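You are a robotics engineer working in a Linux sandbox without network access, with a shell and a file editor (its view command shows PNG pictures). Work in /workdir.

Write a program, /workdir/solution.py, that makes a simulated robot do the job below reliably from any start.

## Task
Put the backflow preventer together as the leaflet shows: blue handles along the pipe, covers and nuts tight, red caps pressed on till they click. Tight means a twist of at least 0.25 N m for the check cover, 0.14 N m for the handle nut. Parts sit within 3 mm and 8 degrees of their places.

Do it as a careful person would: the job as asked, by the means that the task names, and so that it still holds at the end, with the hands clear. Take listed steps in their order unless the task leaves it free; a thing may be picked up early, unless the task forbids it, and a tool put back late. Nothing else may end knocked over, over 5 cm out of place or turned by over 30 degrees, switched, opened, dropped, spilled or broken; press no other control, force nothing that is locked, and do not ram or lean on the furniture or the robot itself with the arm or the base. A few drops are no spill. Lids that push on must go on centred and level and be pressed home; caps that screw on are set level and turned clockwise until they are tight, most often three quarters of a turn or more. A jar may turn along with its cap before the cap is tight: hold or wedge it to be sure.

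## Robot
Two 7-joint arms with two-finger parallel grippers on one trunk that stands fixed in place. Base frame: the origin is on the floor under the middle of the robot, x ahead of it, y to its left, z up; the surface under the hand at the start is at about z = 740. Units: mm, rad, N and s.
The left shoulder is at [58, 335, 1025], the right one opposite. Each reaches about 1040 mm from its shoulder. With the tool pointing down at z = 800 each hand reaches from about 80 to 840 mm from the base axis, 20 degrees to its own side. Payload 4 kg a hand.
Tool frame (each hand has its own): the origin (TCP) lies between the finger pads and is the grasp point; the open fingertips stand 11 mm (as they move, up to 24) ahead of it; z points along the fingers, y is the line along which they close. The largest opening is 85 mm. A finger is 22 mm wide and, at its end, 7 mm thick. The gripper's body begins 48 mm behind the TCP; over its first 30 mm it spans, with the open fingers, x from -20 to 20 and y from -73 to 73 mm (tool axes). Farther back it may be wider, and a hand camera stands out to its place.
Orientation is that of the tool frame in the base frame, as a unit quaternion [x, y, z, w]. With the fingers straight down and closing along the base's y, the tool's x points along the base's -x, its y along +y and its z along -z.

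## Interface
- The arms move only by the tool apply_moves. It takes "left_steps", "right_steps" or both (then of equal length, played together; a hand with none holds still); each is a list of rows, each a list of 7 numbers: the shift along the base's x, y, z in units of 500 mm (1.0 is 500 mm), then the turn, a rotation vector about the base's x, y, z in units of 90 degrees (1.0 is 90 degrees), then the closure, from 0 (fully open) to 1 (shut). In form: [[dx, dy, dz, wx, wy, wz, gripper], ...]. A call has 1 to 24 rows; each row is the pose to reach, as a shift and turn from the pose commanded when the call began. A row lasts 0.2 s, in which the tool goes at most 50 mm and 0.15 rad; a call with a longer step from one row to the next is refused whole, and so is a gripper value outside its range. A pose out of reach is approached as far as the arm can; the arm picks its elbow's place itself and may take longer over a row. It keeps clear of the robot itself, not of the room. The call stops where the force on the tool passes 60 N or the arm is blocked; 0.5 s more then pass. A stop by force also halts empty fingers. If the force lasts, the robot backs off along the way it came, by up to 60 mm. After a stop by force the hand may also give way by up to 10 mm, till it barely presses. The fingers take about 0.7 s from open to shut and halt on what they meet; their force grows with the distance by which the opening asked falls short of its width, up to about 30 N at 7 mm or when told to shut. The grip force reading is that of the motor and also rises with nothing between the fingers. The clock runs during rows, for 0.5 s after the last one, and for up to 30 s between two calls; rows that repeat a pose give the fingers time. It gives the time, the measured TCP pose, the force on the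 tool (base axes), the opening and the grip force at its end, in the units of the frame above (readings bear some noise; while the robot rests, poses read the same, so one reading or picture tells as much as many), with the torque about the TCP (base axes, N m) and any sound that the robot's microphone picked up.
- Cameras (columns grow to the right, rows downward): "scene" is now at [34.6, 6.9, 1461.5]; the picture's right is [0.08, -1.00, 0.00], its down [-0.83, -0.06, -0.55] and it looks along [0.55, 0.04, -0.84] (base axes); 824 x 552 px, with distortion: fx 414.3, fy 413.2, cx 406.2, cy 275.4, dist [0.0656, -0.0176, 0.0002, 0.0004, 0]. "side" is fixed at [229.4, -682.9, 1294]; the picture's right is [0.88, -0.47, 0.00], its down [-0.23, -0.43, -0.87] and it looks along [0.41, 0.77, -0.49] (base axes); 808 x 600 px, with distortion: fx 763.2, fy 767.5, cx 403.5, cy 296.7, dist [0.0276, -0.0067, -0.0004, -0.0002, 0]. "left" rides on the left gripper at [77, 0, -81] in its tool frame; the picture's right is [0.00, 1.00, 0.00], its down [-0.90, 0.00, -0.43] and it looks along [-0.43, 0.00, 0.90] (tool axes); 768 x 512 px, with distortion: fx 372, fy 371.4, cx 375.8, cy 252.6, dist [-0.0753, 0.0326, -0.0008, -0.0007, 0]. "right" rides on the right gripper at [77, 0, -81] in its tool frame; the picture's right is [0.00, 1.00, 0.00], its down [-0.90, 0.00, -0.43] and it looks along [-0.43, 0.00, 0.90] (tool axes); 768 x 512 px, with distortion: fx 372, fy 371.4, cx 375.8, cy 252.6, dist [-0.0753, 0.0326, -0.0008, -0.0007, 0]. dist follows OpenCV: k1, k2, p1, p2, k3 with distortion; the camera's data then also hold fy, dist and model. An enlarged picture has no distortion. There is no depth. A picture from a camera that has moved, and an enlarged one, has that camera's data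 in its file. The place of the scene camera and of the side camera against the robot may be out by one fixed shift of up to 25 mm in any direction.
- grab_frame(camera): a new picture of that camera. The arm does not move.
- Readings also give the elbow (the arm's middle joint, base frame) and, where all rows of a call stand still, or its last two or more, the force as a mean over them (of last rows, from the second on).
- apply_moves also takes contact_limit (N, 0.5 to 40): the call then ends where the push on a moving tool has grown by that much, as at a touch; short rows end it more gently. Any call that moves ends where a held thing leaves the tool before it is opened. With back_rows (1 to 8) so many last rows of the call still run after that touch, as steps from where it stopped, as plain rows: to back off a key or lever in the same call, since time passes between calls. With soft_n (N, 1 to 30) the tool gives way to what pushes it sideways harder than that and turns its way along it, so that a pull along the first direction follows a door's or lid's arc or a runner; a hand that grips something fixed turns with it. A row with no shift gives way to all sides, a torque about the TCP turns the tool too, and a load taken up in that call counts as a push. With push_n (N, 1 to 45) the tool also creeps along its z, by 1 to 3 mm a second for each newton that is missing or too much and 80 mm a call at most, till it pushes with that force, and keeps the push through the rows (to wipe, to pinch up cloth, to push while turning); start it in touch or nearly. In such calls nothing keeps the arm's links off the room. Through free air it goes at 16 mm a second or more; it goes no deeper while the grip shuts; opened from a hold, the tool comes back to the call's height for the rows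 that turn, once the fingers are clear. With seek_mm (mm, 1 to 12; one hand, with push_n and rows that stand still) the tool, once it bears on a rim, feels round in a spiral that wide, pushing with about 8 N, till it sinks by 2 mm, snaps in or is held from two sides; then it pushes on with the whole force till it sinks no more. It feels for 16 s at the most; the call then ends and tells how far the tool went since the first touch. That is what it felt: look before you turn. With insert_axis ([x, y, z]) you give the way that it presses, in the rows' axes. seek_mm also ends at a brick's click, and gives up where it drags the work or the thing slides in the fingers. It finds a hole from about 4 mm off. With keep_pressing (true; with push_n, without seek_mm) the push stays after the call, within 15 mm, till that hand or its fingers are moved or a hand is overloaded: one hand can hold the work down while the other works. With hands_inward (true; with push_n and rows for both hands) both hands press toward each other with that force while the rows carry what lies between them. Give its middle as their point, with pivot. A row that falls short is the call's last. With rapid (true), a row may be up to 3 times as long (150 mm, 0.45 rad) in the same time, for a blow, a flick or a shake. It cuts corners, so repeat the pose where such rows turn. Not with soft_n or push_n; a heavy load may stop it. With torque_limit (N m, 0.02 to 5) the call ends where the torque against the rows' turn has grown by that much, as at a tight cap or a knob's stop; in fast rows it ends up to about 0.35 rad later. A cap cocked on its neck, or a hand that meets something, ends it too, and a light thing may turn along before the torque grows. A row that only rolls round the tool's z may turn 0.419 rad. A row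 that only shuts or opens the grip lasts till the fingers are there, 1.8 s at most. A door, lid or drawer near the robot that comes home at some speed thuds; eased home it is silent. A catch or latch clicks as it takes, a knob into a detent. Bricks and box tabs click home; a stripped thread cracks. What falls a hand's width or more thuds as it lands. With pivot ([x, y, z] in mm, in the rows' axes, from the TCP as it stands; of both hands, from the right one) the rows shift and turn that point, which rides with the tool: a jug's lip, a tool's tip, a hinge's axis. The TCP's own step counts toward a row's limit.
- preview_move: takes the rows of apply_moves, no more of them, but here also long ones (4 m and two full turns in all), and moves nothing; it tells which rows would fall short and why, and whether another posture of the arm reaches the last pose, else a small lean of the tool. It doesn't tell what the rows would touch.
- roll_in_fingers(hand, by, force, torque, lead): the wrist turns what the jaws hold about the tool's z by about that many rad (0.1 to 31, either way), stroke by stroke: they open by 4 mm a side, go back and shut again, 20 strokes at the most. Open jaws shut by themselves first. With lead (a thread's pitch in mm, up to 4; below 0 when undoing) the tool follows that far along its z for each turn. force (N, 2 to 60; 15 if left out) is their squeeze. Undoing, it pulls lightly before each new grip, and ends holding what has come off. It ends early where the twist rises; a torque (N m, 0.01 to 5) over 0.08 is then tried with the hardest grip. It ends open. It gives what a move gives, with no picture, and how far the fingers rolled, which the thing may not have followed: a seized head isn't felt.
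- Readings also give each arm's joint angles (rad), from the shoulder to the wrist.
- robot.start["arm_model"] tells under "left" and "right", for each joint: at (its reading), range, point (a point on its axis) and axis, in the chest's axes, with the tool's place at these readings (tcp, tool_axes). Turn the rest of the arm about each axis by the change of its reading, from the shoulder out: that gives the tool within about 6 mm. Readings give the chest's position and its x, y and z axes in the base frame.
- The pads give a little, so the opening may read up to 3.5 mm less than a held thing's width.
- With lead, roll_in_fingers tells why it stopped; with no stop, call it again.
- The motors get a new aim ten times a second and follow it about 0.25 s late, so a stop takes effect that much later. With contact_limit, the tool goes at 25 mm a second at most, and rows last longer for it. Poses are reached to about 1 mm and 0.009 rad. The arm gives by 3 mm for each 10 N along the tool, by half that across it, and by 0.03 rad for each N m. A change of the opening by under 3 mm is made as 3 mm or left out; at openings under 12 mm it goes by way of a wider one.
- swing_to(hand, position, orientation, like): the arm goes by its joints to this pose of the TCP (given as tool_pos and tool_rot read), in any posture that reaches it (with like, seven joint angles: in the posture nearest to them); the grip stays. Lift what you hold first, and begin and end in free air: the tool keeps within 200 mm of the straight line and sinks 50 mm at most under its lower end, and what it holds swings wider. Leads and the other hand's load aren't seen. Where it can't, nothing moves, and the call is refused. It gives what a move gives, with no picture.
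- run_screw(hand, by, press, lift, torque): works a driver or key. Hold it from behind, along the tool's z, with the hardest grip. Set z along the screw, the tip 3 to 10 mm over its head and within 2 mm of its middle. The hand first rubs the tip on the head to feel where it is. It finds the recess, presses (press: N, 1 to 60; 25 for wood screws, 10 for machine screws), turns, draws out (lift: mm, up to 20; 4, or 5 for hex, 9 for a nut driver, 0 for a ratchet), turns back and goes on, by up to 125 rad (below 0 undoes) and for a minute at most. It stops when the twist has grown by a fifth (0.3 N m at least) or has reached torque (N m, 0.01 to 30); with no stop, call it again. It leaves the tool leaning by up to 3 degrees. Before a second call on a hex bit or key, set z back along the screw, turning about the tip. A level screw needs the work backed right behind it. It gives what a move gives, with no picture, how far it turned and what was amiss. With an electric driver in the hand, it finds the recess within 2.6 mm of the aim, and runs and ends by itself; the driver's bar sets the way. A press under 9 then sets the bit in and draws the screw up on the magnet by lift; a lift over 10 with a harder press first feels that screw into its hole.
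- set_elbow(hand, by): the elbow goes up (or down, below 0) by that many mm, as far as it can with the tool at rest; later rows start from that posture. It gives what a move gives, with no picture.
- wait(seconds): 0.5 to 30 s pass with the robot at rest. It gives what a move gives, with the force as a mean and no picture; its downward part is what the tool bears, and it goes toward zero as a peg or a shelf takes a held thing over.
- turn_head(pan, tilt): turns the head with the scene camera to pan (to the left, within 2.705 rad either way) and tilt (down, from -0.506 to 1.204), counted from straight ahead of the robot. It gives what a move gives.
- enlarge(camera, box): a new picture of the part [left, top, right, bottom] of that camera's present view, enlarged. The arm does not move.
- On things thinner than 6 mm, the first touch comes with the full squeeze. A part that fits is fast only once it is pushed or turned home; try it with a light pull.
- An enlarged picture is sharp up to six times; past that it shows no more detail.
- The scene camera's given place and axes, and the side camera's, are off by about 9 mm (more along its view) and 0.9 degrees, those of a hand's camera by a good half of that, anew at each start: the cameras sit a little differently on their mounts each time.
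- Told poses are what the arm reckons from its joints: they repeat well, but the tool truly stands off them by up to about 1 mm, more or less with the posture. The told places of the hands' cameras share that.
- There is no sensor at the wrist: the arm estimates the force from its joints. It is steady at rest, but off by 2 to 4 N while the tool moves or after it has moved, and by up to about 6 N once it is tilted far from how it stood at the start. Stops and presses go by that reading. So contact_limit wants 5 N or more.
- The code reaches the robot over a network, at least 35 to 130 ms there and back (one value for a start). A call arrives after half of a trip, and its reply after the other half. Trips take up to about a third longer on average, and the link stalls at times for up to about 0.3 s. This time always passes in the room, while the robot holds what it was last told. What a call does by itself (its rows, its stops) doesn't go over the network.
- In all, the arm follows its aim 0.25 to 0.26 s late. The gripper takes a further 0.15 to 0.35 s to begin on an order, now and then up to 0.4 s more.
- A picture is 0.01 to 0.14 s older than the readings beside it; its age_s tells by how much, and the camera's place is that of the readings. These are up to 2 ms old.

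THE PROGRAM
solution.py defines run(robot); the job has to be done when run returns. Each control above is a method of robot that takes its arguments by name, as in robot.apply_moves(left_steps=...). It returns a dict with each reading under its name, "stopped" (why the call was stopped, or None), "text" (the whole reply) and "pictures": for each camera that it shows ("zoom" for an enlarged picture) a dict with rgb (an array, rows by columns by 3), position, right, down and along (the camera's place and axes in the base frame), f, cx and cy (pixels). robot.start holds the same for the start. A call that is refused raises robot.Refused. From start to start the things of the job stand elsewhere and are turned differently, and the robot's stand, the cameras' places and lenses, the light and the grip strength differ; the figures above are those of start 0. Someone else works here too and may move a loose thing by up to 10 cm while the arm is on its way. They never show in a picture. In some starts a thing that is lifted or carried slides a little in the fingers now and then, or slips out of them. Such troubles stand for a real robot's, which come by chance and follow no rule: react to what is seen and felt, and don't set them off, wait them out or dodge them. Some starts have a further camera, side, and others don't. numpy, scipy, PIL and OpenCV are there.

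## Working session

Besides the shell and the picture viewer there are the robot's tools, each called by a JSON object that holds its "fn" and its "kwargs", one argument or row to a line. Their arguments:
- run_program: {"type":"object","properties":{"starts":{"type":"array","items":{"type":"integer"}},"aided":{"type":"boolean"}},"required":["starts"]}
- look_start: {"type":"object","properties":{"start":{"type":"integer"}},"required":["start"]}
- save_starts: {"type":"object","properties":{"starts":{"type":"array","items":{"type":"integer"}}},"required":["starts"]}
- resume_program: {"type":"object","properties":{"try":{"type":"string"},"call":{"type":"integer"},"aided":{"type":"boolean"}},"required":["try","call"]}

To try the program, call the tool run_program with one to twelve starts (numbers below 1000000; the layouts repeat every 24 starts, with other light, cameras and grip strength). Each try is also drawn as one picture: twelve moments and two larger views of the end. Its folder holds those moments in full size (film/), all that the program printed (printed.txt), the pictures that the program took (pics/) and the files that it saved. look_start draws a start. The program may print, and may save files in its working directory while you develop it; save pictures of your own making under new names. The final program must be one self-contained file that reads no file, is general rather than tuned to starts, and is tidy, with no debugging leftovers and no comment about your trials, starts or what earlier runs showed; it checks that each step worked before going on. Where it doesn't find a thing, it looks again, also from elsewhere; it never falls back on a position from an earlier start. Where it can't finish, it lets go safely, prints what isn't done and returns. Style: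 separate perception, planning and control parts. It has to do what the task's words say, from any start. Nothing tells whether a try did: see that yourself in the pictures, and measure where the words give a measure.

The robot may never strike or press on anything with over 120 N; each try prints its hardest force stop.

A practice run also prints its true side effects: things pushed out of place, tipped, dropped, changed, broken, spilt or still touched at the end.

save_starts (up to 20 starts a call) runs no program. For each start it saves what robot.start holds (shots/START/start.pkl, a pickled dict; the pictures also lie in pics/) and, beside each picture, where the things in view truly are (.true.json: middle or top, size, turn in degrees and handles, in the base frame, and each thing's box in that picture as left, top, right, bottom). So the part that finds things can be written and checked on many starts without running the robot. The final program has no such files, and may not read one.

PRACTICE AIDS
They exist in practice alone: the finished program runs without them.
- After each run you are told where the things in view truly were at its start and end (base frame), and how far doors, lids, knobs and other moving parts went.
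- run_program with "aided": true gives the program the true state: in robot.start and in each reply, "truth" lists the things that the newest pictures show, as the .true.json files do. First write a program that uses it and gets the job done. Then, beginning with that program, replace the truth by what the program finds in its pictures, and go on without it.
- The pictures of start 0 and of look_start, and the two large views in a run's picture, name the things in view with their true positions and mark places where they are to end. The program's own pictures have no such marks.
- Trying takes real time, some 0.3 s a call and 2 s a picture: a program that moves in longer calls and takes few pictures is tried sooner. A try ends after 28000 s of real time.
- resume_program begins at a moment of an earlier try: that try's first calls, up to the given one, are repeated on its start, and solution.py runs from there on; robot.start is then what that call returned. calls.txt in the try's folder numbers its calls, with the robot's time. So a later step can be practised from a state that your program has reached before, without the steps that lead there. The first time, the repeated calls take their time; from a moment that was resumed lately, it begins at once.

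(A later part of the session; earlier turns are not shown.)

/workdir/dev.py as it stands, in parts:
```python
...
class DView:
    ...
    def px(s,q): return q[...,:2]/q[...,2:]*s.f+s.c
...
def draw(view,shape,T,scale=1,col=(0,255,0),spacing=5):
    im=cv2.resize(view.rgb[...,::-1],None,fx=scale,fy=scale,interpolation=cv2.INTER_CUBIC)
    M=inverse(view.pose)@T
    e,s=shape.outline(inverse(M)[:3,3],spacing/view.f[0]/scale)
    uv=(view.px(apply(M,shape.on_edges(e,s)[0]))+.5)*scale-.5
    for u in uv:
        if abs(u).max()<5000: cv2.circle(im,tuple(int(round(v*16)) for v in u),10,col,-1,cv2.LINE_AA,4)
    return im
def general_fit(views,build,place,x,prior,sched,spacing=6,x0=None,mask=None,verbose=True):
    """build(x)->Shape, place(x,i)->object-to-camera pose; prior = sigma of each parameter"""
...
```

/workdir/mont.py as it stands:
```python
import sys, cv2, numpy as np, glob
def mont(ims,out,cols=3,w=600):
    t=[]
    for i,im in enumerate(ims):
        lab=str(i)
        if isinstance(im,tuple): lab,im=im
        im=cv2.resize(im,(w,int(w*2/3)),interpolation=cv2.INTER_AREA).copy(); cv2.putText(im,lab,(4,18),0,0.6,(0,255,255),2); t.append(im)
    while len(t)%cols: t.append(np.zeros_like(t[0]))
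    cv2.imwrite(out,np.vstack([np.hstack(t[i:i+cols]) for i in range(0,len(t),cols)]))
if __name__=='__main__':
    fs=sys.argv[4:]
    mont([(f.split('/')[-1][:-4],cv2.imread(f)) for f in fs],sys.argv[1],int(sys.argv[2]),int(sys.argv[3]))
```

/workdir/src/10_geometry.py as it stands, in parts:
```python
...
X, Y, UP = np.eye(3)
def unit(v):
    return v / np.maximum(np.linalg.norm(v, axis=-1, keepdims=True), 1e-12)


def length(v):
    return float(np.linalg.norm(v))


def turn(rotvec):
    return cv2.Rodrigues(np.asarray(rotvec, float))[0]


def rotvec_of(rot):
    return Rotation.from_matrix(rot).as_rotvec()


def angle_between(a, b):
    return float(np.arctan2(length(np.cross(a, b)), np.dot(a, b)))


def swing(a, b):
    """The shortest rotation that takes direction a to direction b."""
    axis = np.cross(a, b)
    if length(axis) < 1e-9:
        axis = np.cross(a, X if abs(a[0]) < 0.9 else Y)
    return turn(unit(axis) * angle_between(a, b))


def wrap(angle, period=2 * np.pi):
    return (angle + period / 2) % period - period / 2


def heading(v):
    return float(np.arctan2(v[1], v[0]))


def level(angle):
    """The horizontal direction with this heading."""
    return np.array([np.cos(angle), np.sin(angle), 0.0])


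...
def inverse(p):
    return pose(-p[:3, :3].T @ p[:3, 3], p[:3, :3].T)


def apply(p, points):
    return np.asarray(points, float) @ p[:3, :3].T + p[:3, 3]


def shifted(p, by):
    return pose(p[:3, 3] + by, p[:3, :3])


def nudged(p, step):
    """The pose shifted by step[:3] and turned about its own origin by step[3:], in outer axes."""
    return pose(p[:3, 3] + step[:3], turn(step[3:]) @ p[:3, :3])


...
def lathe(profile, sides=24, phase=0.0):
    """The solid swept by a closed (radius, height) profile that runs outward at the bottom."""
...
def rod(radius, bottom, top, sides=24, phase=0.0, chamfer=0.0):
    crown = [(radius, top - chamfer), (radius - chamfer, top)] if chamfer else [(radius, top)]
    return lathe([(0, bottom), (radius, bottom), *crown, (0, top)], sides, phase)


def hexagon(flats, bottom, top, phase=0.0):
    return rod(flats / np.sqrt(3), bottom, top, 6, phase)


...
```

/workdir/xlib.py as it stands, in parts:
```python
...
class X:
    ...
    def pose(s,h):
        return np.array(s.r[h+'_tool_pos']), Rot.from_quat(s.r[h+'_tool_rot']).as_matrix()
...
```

View /workdir/tmp/a.png

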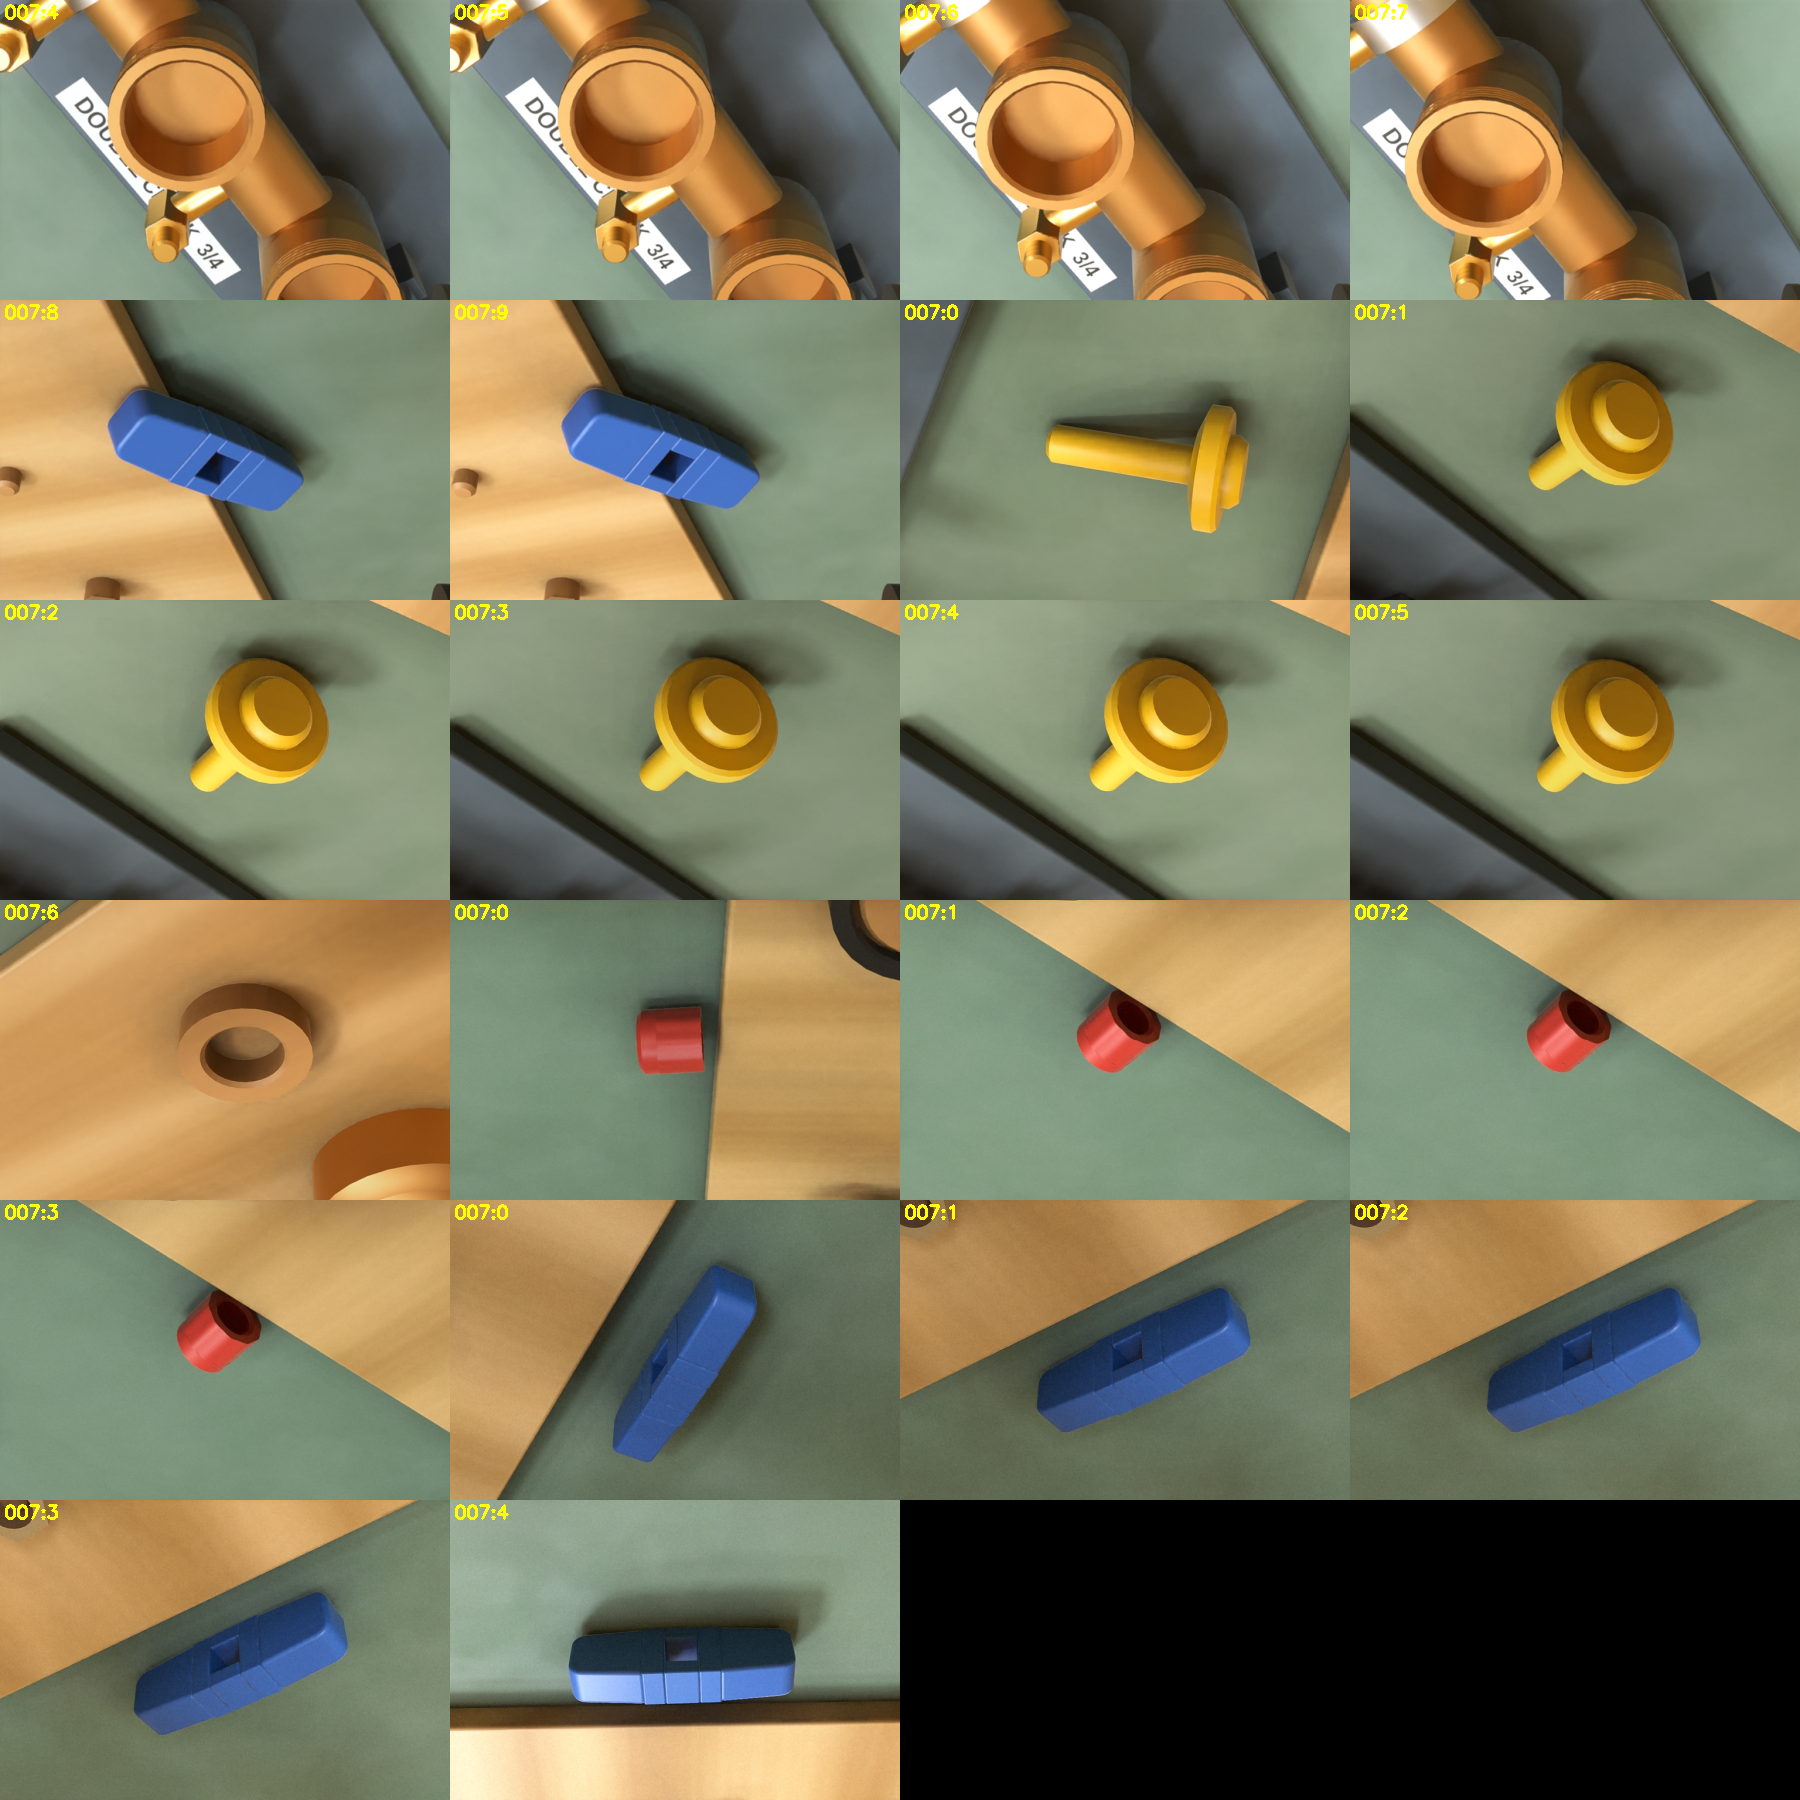

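```bash
cd /workdir; cat > fitparts.py <<'EOF'
from dev import *
from functools import lru_cache
mount=np.r_[0.45,-1.18,-2.93,np.radians([.26,-.13,-.11])]
L5=pickle.load(open('runs/005_start0/log.pkl','rb'))
def fitp(name,pics,T0,P,mk,fixed,sched,mount=mount,free=(3,3,2,.01,.01,.01),camsd=.5,zoom=None):
    V=[DView(p,mount) for p in pics]; names=list(P); n=len(P)
    @lru_cache(100)
    def b(vals): return mk(type('p',(),dict(zip(names,vals))))
    build=lambda x:b(tuple(x[:n]))
    cam=lambda x,i:nudged(V[i].pose,np.r_[x[n+6+3*i:n+9+3*i],0,0,0])
    place=lambda x,i:inverse(cam(x,i))@nudged(T0,x[n:n+6])
    x=np.r_[list(P.values()),np.zeros(6+3*len(V))]
    prior=np.r_[np.full(n,.01),free,np.full(3*len(V),camsd)]
    x,_=general_fit(V,build,place,x,prior,[(30,6),(16,3),(10,2)],spacing=4,verbose=False,x0=x.copy())
    prior[:n]=[.01 if k in fixed else 1. for k in names]
    x0=x.copy(); x0[n:]=0
    x,_=general_fit(V,build,place,x,prior,sched,spacing=4,verbose=False,x0=x0)
    print(name,{k:round(float(v),2) for k,v in zip(names,x)},nudged(T0,x[n:n+6])[:3,3])
    out=[]
    for i,v in enumerate(V):
        v.pose=cam(x,i); T=nudged(T0,x[n:n+6]); im=draw(v,build(x),T,spacing=6)
        c=v.px(apply(inverse(v.pose)@T,build(x).vertices)); lo,hi=c.min(0),c.max(0); m=(lo+hi)/2; r=max((hi-lo)[1],(hi-lo)[0]/1.5)*.58
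        out.append((name,cv2.warpAffine(im,np.array([[1,0,-m[0]+1.5*r],[0,1,-m[1]+r]])*(150/r),(450,300),flags=cv2.INTER_CUBIC)))
    return out
S=[(8,2),(6,1.5),(5,1),(4,1)]
pic=lambda ids:[L5[i]['pic'] for i in ids]
o=[]
o+=fitp('seat',pic([32,33,34]),pose([595,-150,748.5]),dict(r=18,h=31,ri=15,c=1.2,bc=1,f=4,hr=9,hc=1),lambda p:lathe([(p.hr,0),(p.r-p.bc,0),(p.r,p.bc),(p.r,p.h),(p.ri+p.c,p.h),(p.ri,p.h-p.c),(p.ri,p.f),(p.hr+p.hc,p.f),(p.hr,p.f-p.hc)],48),[],S)
o+=fitp('gasket',pic([41,42,43]),pose([665,-150,758.5]),dict(r=22.5,h=4,ri=18.5,c=.5),lambda p:lathe([(p.ri,0),(p.r,0),(p.r,p.h),(p.ri+p.c,p.h),(p.ri,p.h-p.c)],48),[],S)
o+=fitp('cover',pic([44,45,46]),pose([665,-225,748.5],turn([0,0,-np.pi/2])),dict(r=27,h1=17,r2=20,h2=21.5,r3=13,h3=23,af=30,h=38),lambda p:lathe([(0,0),(p.r,0),(p.r,p.h1),(p.r2,p.h2),(p.r3,p.h3),(0,p.h3)],48)+hexagon(p.af,20,p.h,np.pi/6),['r3'],S,free=(3,3,2,.01,.01,.05))
o+=fitp('nut',pic([48,49]),pose([730,-300,757.5],turn([0,0,-np.pi/2])),dict(af=13,h=6.5,ri=4.3,pr=5,ph=8),lambda p:lathe([(p.ri,0),(p.ri+.3,0),(p.ri+.3,p.h+.01),(p.ri,p.h+.01)])+hexagon(p.af,0,p.h,np.pi/6)+rod(p.pr,-p.ph,0),[],S,free=(3,3,2,.01,.01,.05))
Lp=pickle.load(open('runs/007_start16/log.pkl','rb'))
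def poppet(p): return lathe([(0,0),(p.b-p.bc,0),(p.b,p.bc),(p.b,p.z0),(p.r-p.c,p.z0),(p.r,p.z0+p.c),(p.r,p.z1),(p.s,p.z1),(p.s,p.h-p.sc),(p.s-p.sc,p.h),(0,p.h)],48)
PP=dict(b=8,bc=1.5,z0=5,r=14.5,c=1,z1=10,s=4.2,h=46,sc=1)
o+=fitp('poppet',pic([35,36,37]),pose([595,-220,752.5]),PP,poppet,['b','bc','z0'],S)
pickle.dump(o,open('tmp/o.pkl','wb'))
mont(o,'tmp/a.png',4,450)
for f,h in (('006_start0','right'),('007_start0','left')):
  for l in pickle.load(open(f'runs/{f}/log.pkl','rb'))[:4]:
    if l['cam']!=h: continue
    M=inverse(pose(l['state'][h+'_tool_pos'],Rotation.from_quat(l['state'][h+'_tool_rot']).as_matrix()))@DView(l['pic']).told
    print(M[:3,3],np.degrees(np.arctan2(-M[0,2],M[2,2])))
EOF
python3 fitparts.py; python3 - <<'EOF'
import pickle
from mont import mont
L=pickle.load(open('/workdir/runs/006_start0/log.pkl','rb')); M=pickle.load(open('/workdir/runs/007_start0/log.pkl','rb'))
mont([(l['tag'],l['pic']['rgb'][...,::-1]) for l in [L[0],L[2],L[4]]+[m for m in M if m['tag']=='hand'][:3]],'/workdir/tmp/b.png',3,600)
EOF
```

```text
seat {'r': 18.0, 'h': 30.74, 'ri': 14.89, 'c': 0.98, 'bc': 1.04, 'f': 4.88, 'hr': 8.86, 'hc': 1.07} [ 594.71 -149.71  748.91]
gasket {'r': 22.66, 'h': 3.48, 'ri': 18.32, 'c': 0.1} [ 664.67 -149.36  758.89]
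cover {'r': 27.0, 'h1': 16.95, 'r2': 20.0, 'h2': 21.5, 'r3': 13.0, 'h3': 23.0, 'af': 31.6, 'h': 38.31} [ 665.11 -224.51  748.63]
nut {'af': 13.13, 'h': 6.49, 'ri': 4.18, 'pr': 5.93, 'ph': 8.14} [ 729.85 -299.74  756.2 ]
poppet {'b': 8.0, 'bc': 1.5, 'z0': 5.0, 'r': 14.37, 'c': 0.57, 'z1': 9.59, 's': 4.45, 'h': 46.53, 'sc': 1.17} [ 594.99 -219.5   752.34]
[ 76.06  -1.44 -80.21] 25.487994053975385
[ 76.23  -1.06 -80.11] 25.45570876951096
[ 76.09  -0.93 -80.41] 25.444273453581413
[ 76.3   -1.37 -80.35] 25.517803721140282
[ 76.51   0.7  -81.88] 25.51208782096533
[ 76.68   0.51 -81.7 ] 25.670775123157863
[ 76.14  -0.05 -81.65] 25.61211428791623
```

View /workdir/tmp/a.png

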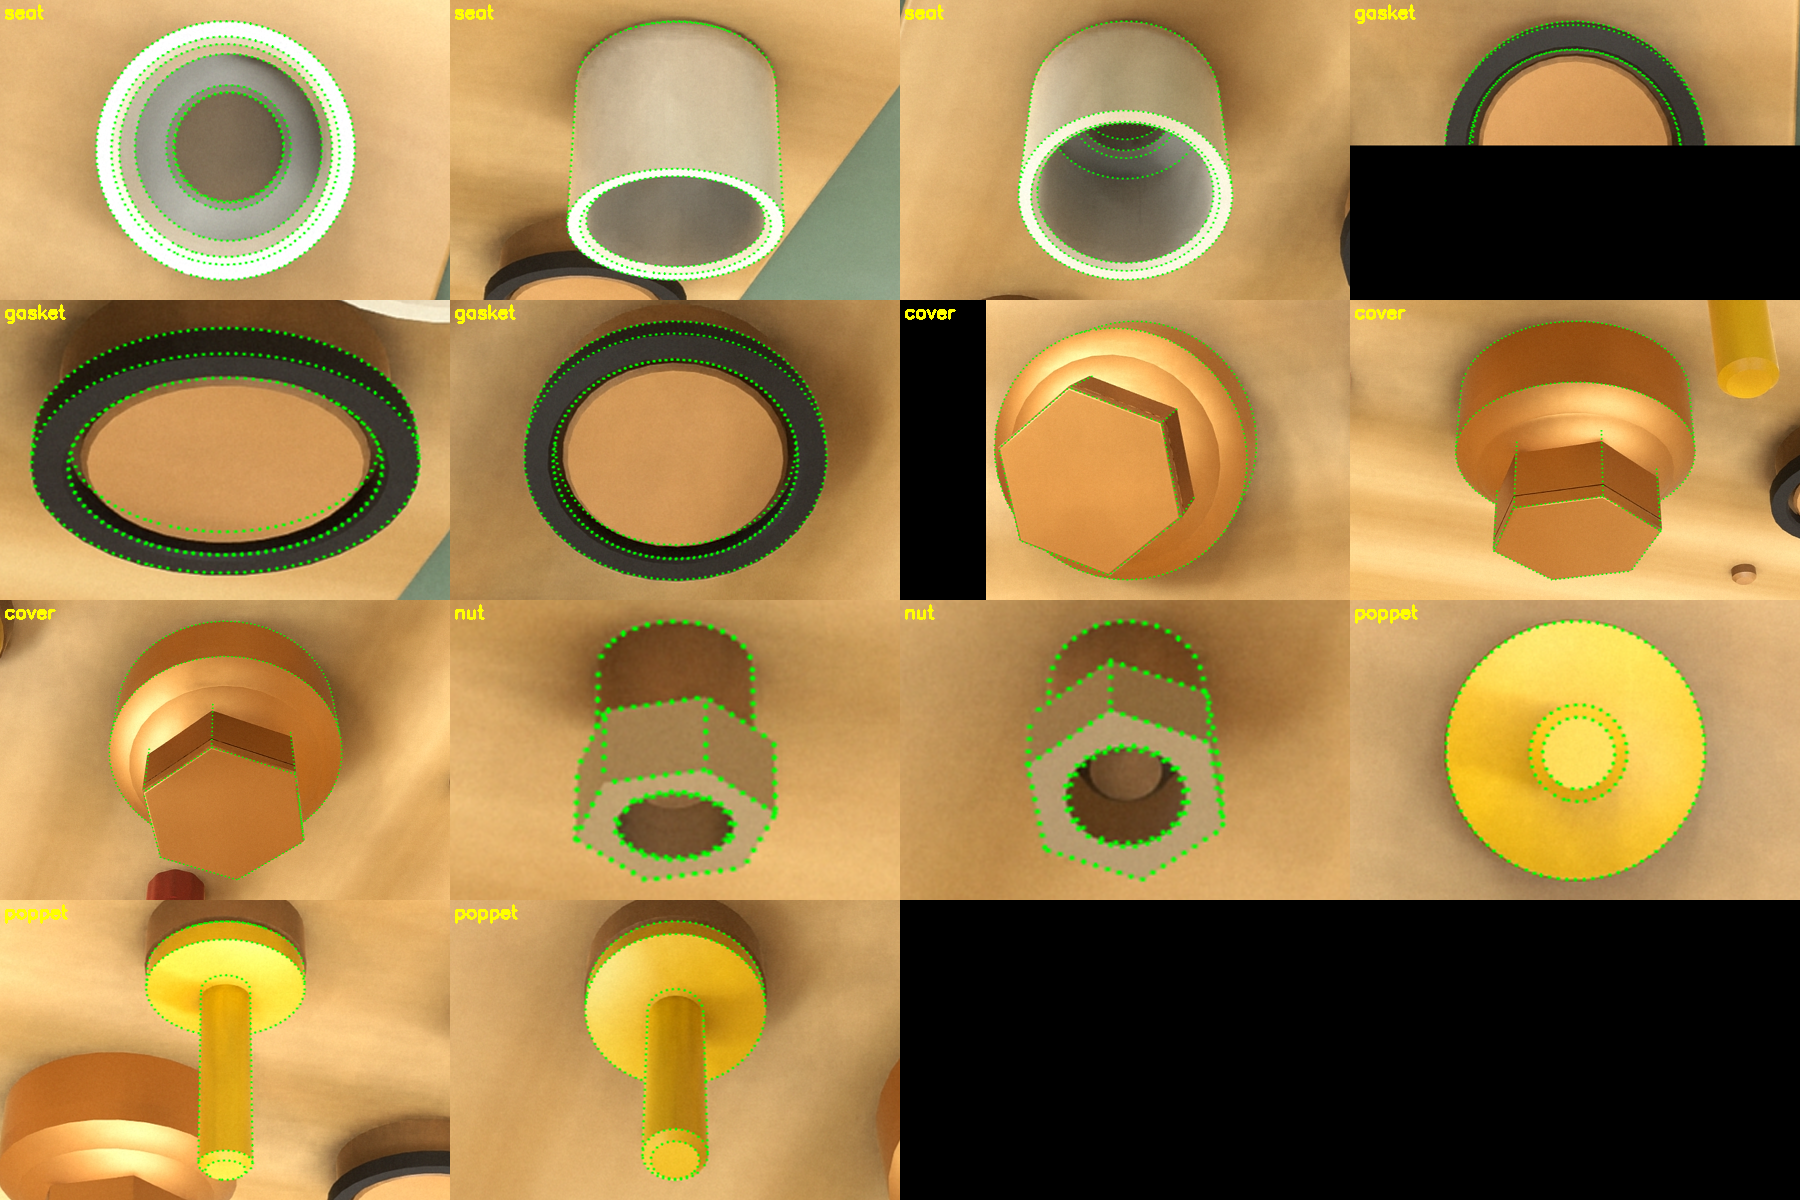

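```bash
cd /workdir; cat > camtool.py <<'EOF'
from dev import *
a=np.radians(25.5)
NOM=pose([77,0,-81],np.c_[[0,1,0],[-np.cos(a),0,-np.sin(a)],[-np.sin(a),0,np.cos(a)]])
def row(p,st,h):
    T=pose(st[h+'_tool_pos'],Rotation.from_quat(st[h+'_tool_rot']).as_matrix())
    C=pose(p['position'],Rotation.from_matrix(np.c_[p['right'],p['down'],p['along']]).as_matrix())
    T2=C@inverse(NOM)
    return np.r_[T[:3,3],T2[:3,3]-T[:3,3],np.degrees(rotvec_of(T2[:3,:3]@T[:3,:3].T)),st[h+'_joint angles'][6]]
L=pickle.load(open('runs/005_start0/log.pkl','rb'))
for i in list(range(0,14))+[20,22,26,27,30,33,34,39,40,48,49]: print(i,row(L[i]['pic'],L[i]['state'],'right'))
for l in pickle.load(open('runs/006_start0/log.pkl','rb'))[:3]: print(row(l['pic'],l['state'],'right'))
for s in range(8):
    d=pickle.load(open(f'shots/{s}/start.pkl','rb'))
    print(s,row(d['pictures']['left'],d,'left')[3:9],row(d['pictures']['right'],d,'right')[3:9])
EOF
python3 camtool.py
```

```text
0 [546.9   59.7  997.4   -1.23   1.13  -1.69  -0.08   0.06   0.02   2.27]
1 [574.2   60.2  999.2   -0.55   0.7   -0.77  -0.18  -0.05  -0.04   2.46]
2 [507.2    3.3  974.    -0.67   0.95  -1.03  -0.2    0.11  -0.12   2.57]
3 [566.   106.3  996.9   -0.71   0.77  -0.64  -0.15  -0.05  -0.06   1.56]
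4 [580.1  110.5  995.8   -0.76   0.61  -0.4   -0.17  -0.05  -0.06   1.36]
5 [608.7   25.1  974.4   -0.59   0.84  -0.82  -0.08  -0.01  -0.08   1.07]
6 [643.2   82.4  990.7   -0.65   1.03  -0.56  -0.13   0.03  -0.04   0.34]
7 [ 615.1    60.   1006.7    -0.62    0.54   -0.99   -0.08    0.08   -0.21   -0.65]
8 [ 613.2    56.4  1006.     -0.59    0.83   -0.79   -0.08   -0.11   -0.08   -1.4 ]
9 [616.9   -2.6  997.9   -0.4    0.37  -0.9   -0.29   0.02  -0.    -1.93]
10 [484.2  120.9  879.7   -0.82   0.53  -0.69  -0.07   0.11  -0.12   0.06]
11 [484.2  120.9  879.7   -0.78   0.59  -0.49  -0.04   0.13  -0.14   0.06]
12 [508.6  166.4  902.5   -1.03   1.15  -1.    -0.05  -0.08  -0.03   0.21]
13 [508.6  166.4  902.5   -1.03   1.04  -1.09  -0.06  -0.08  -0.03   0.21]
20 [561.8  117.   904.4   -0.89   1.08  -0.79  -0.13  -0.01  -0.04   1.73]
22 [533.2   76.6  896.9   -0.77   0.77  -0.92  -0.11  -0.09  -0.17   2.37]
26 [543.2   23.9  882.2   -0.76   1.01  -1.    -0.14   0.05  -0.06   2.23]
27 [543.2   23.9  882.2   -0.65   0.99  -1.12  -0.14   0.06  -0.08   2.23]
30 [672.9   -2.4  897.6   -0.47   0.96  -0.83  -0.08  -0.05  -0.07   2.51]
33 [ 540.5  -166.3   846.1    -0.55    0.66   -0.22   -0.08   -0.07   -0.04    1.55]
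34 [ 587.8  -132.5   853.1    -0.91    0.95   -0.5    -0.08   -0.14   -0.04    1.05]
39 [ 423.6  -225.    837.6    -0.79    0.93   -0.74   -0.17    0.08   -0.06    1.32]
40 [ 471.3  -191.    844.3    -0.8     1.18   -0.42   -0.1    -0.09   -0.03    0.59]
48 [ 675.9  -315.8   844.3    -1.29    0.58   -1.15   -0.1     0.02   -0.14    2.4 ]
49 [ 723.2  -283.2   849.7    -0.53    0.9    -0.22   -0.17   -0.05   -0.12    1.32]
[399.8  -60.5  779.3   -1.11   1.21  -0.81  -0.1   -0.03  -0.04  -0.55]
[399.5  -59.9  779.7   -0.87   1.05  -0.95  -0.07  -0.05  -0.16  -0.55]
[400.2  -60.2  780.1   -0.96   0.79  -0.66  -0.05  -0.06  -0.06  -0.55]
0 [ 0.76 -0.49  0.56 -0.07 -0.09 -0.1 ] [-0.91  0.9  -0.92 -0.07 -0.06 -0.08]
1 [-0.23 -0.25  0.56  0.07 -0.05  0.11] [ 1.35  0.24 -0.56  0.04 -0.03  0.05]
2 [ 0.38 -0.65  0.67  0.04  0.1  -0.04] [ 0.13  1.09 -0.56  0.01  0.05 -0.02]
3 [-0.1   0.69  0.3  -0.02  0.11 -0.02] [-1.22 -0.4  -0.71 -0.02  0.08  0.02]
4 [-0.53 -0.45  0.57 -0.03  0.02 -0.05] [ 1.26 -0.5  -1.04 -0.03  0.03  0.03]
5 [ 0.31 -0.2   0.3   0.01 -0.08 -0.09] [-0.52  0.23 -0.43  0.01 -0.01 -0.11]
6 [-0.69 -0.11  0.51  0.01  0.11 -0.02] [-0.52 -0.7  -1.32  0.05  0.13 -0.05]
7 [-0.04 -0.48  0.77  0.01  0.1  -0.  ] [ 0.4   0.36 -0.38 -0.01  0.1  -0.02]
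```

View /workdir/tmp/b.png

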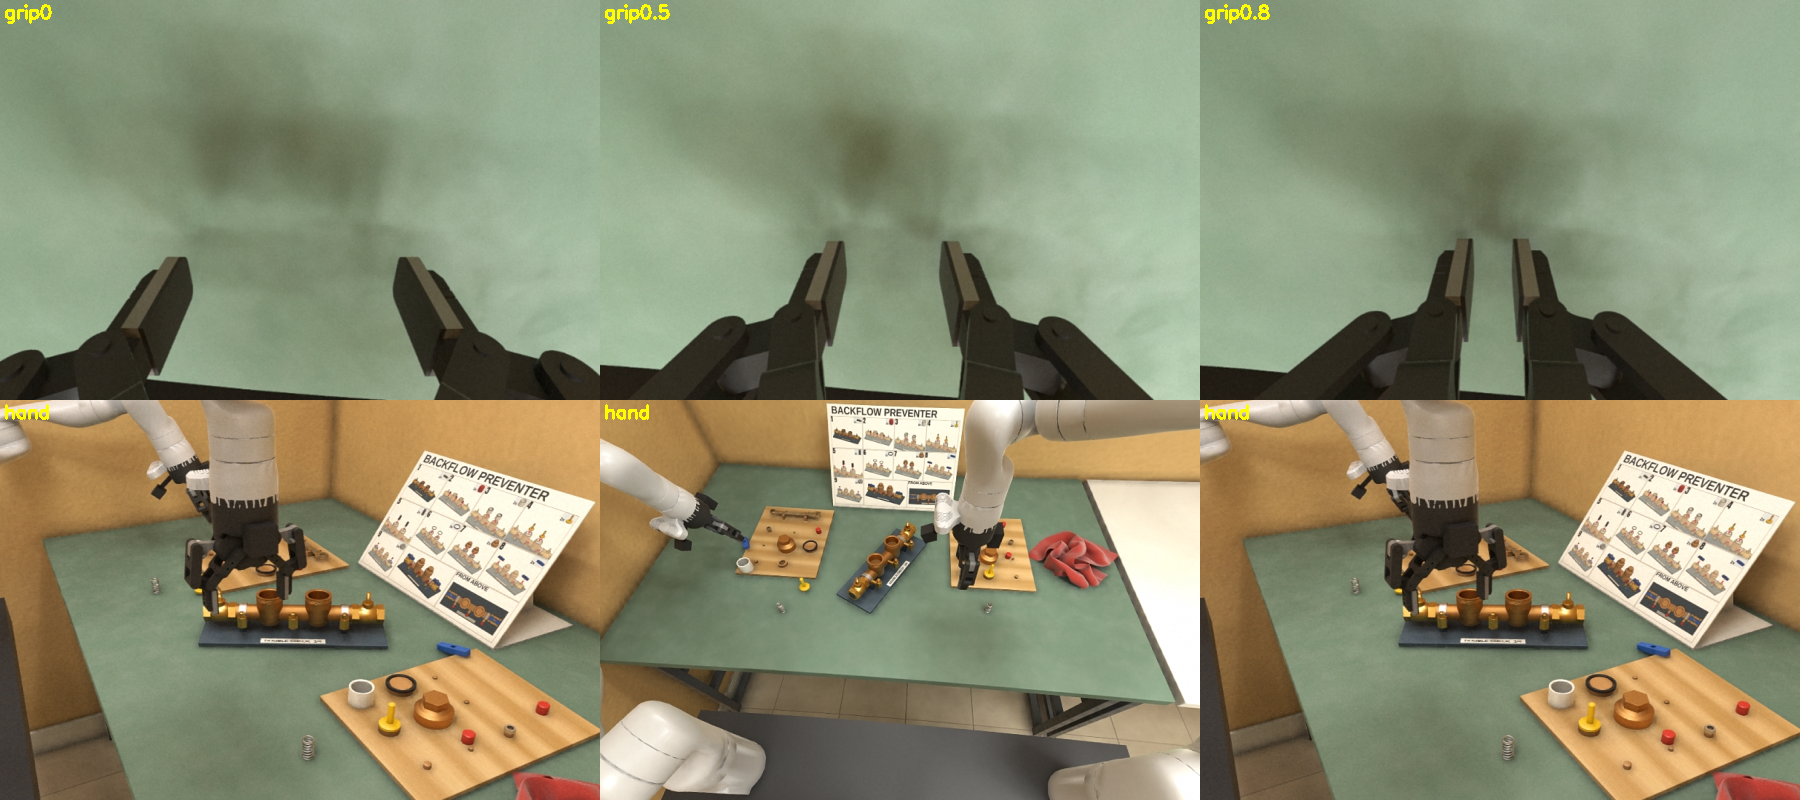

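```bash
cd /workdir; cat > src/40_arm.py <<'EOF'


# ======================================================================================
# Planning: what an arm can reach, and by which way
# ======================================================================================

DOWN = np.diag([-1.0, 1.0, -1.0])


def tool_rot(yaw, lean=(0, 0, 0)):
    """The tool turned by yaw from its resting orientation, then leant by a horizontal rotation vector."""
    return turn(lean) @ turn(yaw * UP) @ DOWN


def yaw_and_lean(rot):
    lean = rotvec_of(swing(-UP, rot[:, 2])) if rot[2, 2] > -1 + 1e-10 else np.zeros(3)
    return heading((turn(-lean) @ rot @ DOWN)[:, 0]), lean


class Reach:
    """A shoulder-elbow-wrist model of one arm, with the elbow up."""

    def __init__(self, model, chest):
        point = np.array(model["point"])
        self.shoulder = point[1] + chest
        self.upper, self.fore = length(point[3] - point[1]), length(point[5] - point[3])
        self.hand = length(model["tcp"] - point[5])
        self.roll_sign = -np.sign(np.dot(model["axis"][6], np.array(model["tool_axes"])[2]))
        self.bend_limit = model["range"][5][1]

    def wrist(self, tool):
        return tool[:3, 3] - self.hand * tool[:3, 2]

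    def azimuth(self, point):
        return heading(point - self.shoulder)

    def elbow(self, tool):
        line = self.wrist(tool) - self.shoulder
        span, along = length(line), unit(line)
        near = min((span ** 2 + self.upper ** 2 - self.fore ** 2) / (2 * span), self.upper)
        return self.shoulder + near * along + np.sqrt(self.upper ** 2 - near ** 2) * unit(UP - along[2] * along)

    def spare(self, tool):
        """How far, in mm, the pose is from being out of reach; below zero if it is."""
        span = length(self.wrist(tool) - self.shoulder)
        bend = angle_between(self.wrist(tool) - self.elbow(tool), tool[:3, 2])
        return min(self.upper + self.fore - 12 - span, span - 270, (self.bend_limit - 0.08 - bend) * 200)

    def twist(self, tool):
        """The last joint's angle: zero with the camera on the far side, growing with yaw."""
        across = np.cross(level(self.azimuth(self.wrist(tool))), UP)
        hinge = np.cross(tool[:3, 2], unit(self.wrist(tool) - self.elbow(tool)))
        hinge = hinge * np.sign(hinge @ across) + 0.1 * across
        return float(np.arctan2(hinge @ tool[:3, 0], hinge @ tool[:3, 1])) * -1

    def way(self, start, goal, twist_now, step, turn_step):
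        """Poses from start to goal that turn the way round which the last joint allows."""
        (yaw0, lean0), (yaw1, lean1) = yaw_and_lean(start[:3, :3]), yaw_and_lean(goal[:3, :3])
        by = wrap(yaw1 - yaw0)
        twist = twist_now + wrap(self.twist(start) - twist_now)
        swung = wrap(self.azimuth(self.wrist(goal)) - self.azimuth(self.wrist(start)))
        if abs(twist + by - swung) > np.pi + 0.15 * (abs(by) < 0.5):
            by -= 2 * np.pi * np.sign(twist + by - swung)
        count = int(np.ceil(max(length(goal[:3, 3] - start[:3, 3]) / step,
                                np.hypot(by, length(lean1 - lean0)) / turn_step, 1)))
        return [pose(start[:3, 3] + (goal[:3, 3] - start[:3, 3]) * t,
                     tool_rot(yaw0 + by * t, lean0 + (lean1 - lean0) * t))
                for t in np.arange(1, count + 1) / count]
EOF
cat > src/60_hand.py <<'EOF'


# ======================================================================================
# Control: one hand
# ======================================================================================

class Setback(Exception):
    """A step did not go as planned; it may be tried again."""


class Link:
    """The robot's controls, with its latest readings."""

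    def __init__(self, robot):
        self.robot, self.readings = robot, robot.start

    def call(self, control, **arguments):
        try:
            reply = getattr(self.robot, control)(**arguments)
        except self.robot.Refused as refusal:
            raise Setback(f"{control} was refused: {refusal}") from refusal
        if "left_tool_pos" in reply:
            self.readings = reply
        trace(self, control, arguments, reply)  #DEV
        return reply


class Hand:
    """Moves one arm and its gripper, and keeps track of the pose last commanded."""

    def __init__(self, link, side):
        self.link, self.side = link, side
        start = link.robot.start
        self.reach = Reach(start["arm_model"][side], np.array(start["chest position"]))
        self.aim, self.asked = self.pose, min(self.opening, 85.0)

    def reading(self, name):
        return np.array(self.link.readings[f"{self.side}_{name}"], float)

    @property
    def pose(self):
        return pose(self.reading("tool_pos"), Rotation.from_quat(self.reading("tool_rot")).as_matrix())

    @property
    def opening(self):
        return float(self.reading("opening"))

    @property
    def force(self):
        return self.reading("wrist_force")

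    @property
    def twist(self):
        return self.reach.roll_sign * self.reading("joint angles")[6]

    def play(self, poses, **options):
        """Runs through the poses, in as few calls as may be. Gives the reply of the last call."""
        while True:
            rows = [np.r_[(p[:3, 3] - self.aim[:3, 3]) / 500,
                          rotvec_of(p[:3, :3] @ self.aim[:3, :3].T) / (np.pi / 2), 1 - self.asked / 85]
                    for p in poses[:24]]
            count = next((k + 1 for k, row in enumerate(rows) if length(row[3:6]) > 1.7), len(rows))
            reply = self.link.call("apply_moves", **options,
                                   **{f"{self.side}_steps": [row.tolist() for row in rows[:count]]})
            self.aim, poses = poses[count - 1], poses[count:]
            if reply["stopped"] or "out of reach" in reply["text"] or {"push_n", "soft_n"} & set(options):
                self.aim = self.pose
                return reply
            if not poses:
                return reply

    def move(self, *goals, step=40.0, **options):
        """Moves through the goals in straight lines and comes to rest at the last."""
        poses, twist = [self.aim], self.twist
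        for goal in goals:
            way = self.reach.way(poses[-1], goal, twist, step, 0.125)
            for p in way:
                twist += wrap(self.reach.twist(p) - twist)
            poses += way
        reply = self.play(poses[1:] + [goals[-1]] * 2, **options)
        if reply["stopped"] or "out of reach" in reply["text"]:
            raise Setback(reply["stopped"] or "a pose was out of reach")
        self.aim = nudged(self.aim, 0.3 * np.r_[self.pose[:3, 3] - self.aim[:3, 3],
                                                rotvec_of(self.pose[:3, :3] @ self.aim[:3, :3].T)])

    def feel(self, by, limit=6.0, step=2.5):
        """Moves by this shift till something is touched. Tells whether it was."""
        count = min(int(np.ceil(length(by) / step)), 24)
        poses = [shifted(self.aim, np.asarray(by) * k / count) for k in range(1, count + 1)]
        return bool(self.play(poses, contact_limit=limit)["stopped"])

    def grip(self, opening):
        """Drives the fingers to this opening, and gives the one that they reach."""
        self.asked = float(np.clip(opening, 0, 85))
        self.play([self.aim] * 2)
        return self.opening
EOF
cat > src/00_dev.py <<'EOF'
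import time, pickle, json
LOG=[]
def say(*a): print(*a,file=open('say.txt','a'))
def trace(link,control,arguments,reply):
    link.n=getattr(link,'n',0)+1
    r=link.readings
    if 'left_tool_pos' not in reply: return
    hs=[h for h in ('left','right') if h+'_steps' in arguments or arguments.get('hand')==h]
    extra=[l[:260] for l in reply['text'].split('\n') if not l.startswith(('left_','right_','chest','head pan','time')) and 'joints allow' not in l]
    opt={k:(len(v) if k.endswith('steps') else (np.round(v,2).tolist() if not isinstance(v,str) else v)) for k,v in arguments.items()}
    say('  .%d'%link.n,r['time'],control[:5],opt,*['%s F%s T%s o%s/%s q3,6,7 %s'%(r[h+'_tool_pos'],r[h+'_wrist_force'],r[h+'_torque'][2],r[h+'_opening'],r[h+'_finger_force'],[round(r[h+'_joint angles'][k],1) for k in (2,5,6)]) for h in hs],*extra)
EOF
cat > xl2.py <<'EOF'
np.set_printoptions(precision=2, suppress=True, linewidth=160)
def shot(link,cam,box=None,tag=''):
    r=link.call('grab_frame',camera=cam) if box is None else link.call('enlarge',camera=cam,box=box)
    pic=r['pictures']['zoom' if box is not None else cam]
    LOG.append(dict(tag=tag,cam=cam,box=box,pic=pic,state={k:v for k,v in link.readings.items() if k not in ('pictures','text')}))
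    return pic
def save(): pickle.dump(LOG,open('log.pkl','wb'))
def look(target,yaw,elev,dist):
    R=turn(yaw*UP)@turn(-Y*np.radians(elev-25.5))@DOWN
    ax=R@np.array([-np.sin(np.radians(25.5)),0,np.cos(np.radians(25.5))])
    return pose(np.array(target,float)-ax*dist-R@[77.,0,-81],R)
def cbox(z,c=(376,253)):
    w,h=384/z,256/z
    return [int(c[0]-w),int(c[1]-h),int(c[0]+w),int(c[1]+h)]
EOF
cat > e5.py <<'EOF'
def views(H,t,lst,tag,z=3.5):
    for yaw,el,d in lst:
        H.move(look(t,yaw,el,d)); say('twist',H.twist,H.reach.twist(H.pose)); shot(H.link,H.side,cbox(z),tag=tag)
def run(robot):
  try:
    link=Link(robot); L=Hand(link,'left'); R=Hand(link,'right')
    say('twist',L.twist,L.reach.twist(L.pose),R.twist,R.reach.twist(R.pose))
    key=round(robot.start['left_tool_pos'][0])
    if key==485:
        yaw=np.radians(-28.5)+np.pi/2
        R.move(pose([450,-350,1000],DOWN))
        L.asked=72
        L.move(pose([608.8,91.2,900],tool_rot(yaw))); shot(link,'left',tag='over'); shot(link,'left',[0,0,768,512],tag='over')
        L.feel(-75*UP,8,4)
        L.grip(0); shot(link,'left',tag='grip')
        L.move(shifted(L.aim,15*UP),step=3); link.call('wait',seconds=1); shot(link,'scene',[315, 160, 460, 300])
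        L.move(pose([450,60,840],tool_rot(yaw+np.radians(20))),step=15); 
        L.move(shifted(L.aim,-15*UP),step=3); L.grip(72); L.move(shifted(L.aim,100*UP)); shot(link,'left')
        L.grip(85)
        views(L,[738,320,757],[(3,25,190),(2,40,190),(1,55,200)],'cap')
        views(L,[669,538,752],[(1.5,35,190),(3,15,200),(4.5,35,200)],'handle')
        L.move(pose([450,250,1000],tool_rot(1.57))); R.move(pose([450,-150,900],tool_rot(-0.3)))
        for g in (85,17):
            L.grip(g); R.grip(g); shot(link,'side',tag='hand')
        R.move(pose([450,-150,900],tool_rot(-1.9))); shot(link,'side',tag='hand')
    elif key==439:
        views(L,[603,140,750],[(0.3,40,190),(1.5,40,200),(3.2,25,200)],'poppet')
        views(L,[587,455,747],[(3,25,190),(1.5,30,200),(0.8,40,190)],'spring')
        L.move(pose([520,300,900],tool_rot(np.pi)))
        L.move(pose([520,300,830],tool_rot(np.pi,[0,-1.3,0]))); say('twist',L.twist,L.reach.twist(L.pose)); shot(link,'side',tag='hand')
        L.move(pose([480,200,830],turn(-0.3*UP)@tool_rot(np.pi,[0,-1.3,0])))
        L.move(pose([480,200,860],tool_rot(2.0)))
        L.move(pose([420,250,830],tool_rot(np.pi,[0,0.55,0]))); shot(link,'side',tag='hand')
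        L.move(pose([420,250,830],tool_rot(1.5,[0.55,0,0]))); say('twist',L.twist,L.reach.twist(L.pose))
        link.call('set_elbow',hand='left',by=100)
  finally: save()
EOF
cat src/00_dev.py src/10_geometry.py src/40_arm.py src/60_hand.py xl2.py e5.py > solution.py
```

```text
(no output)
```

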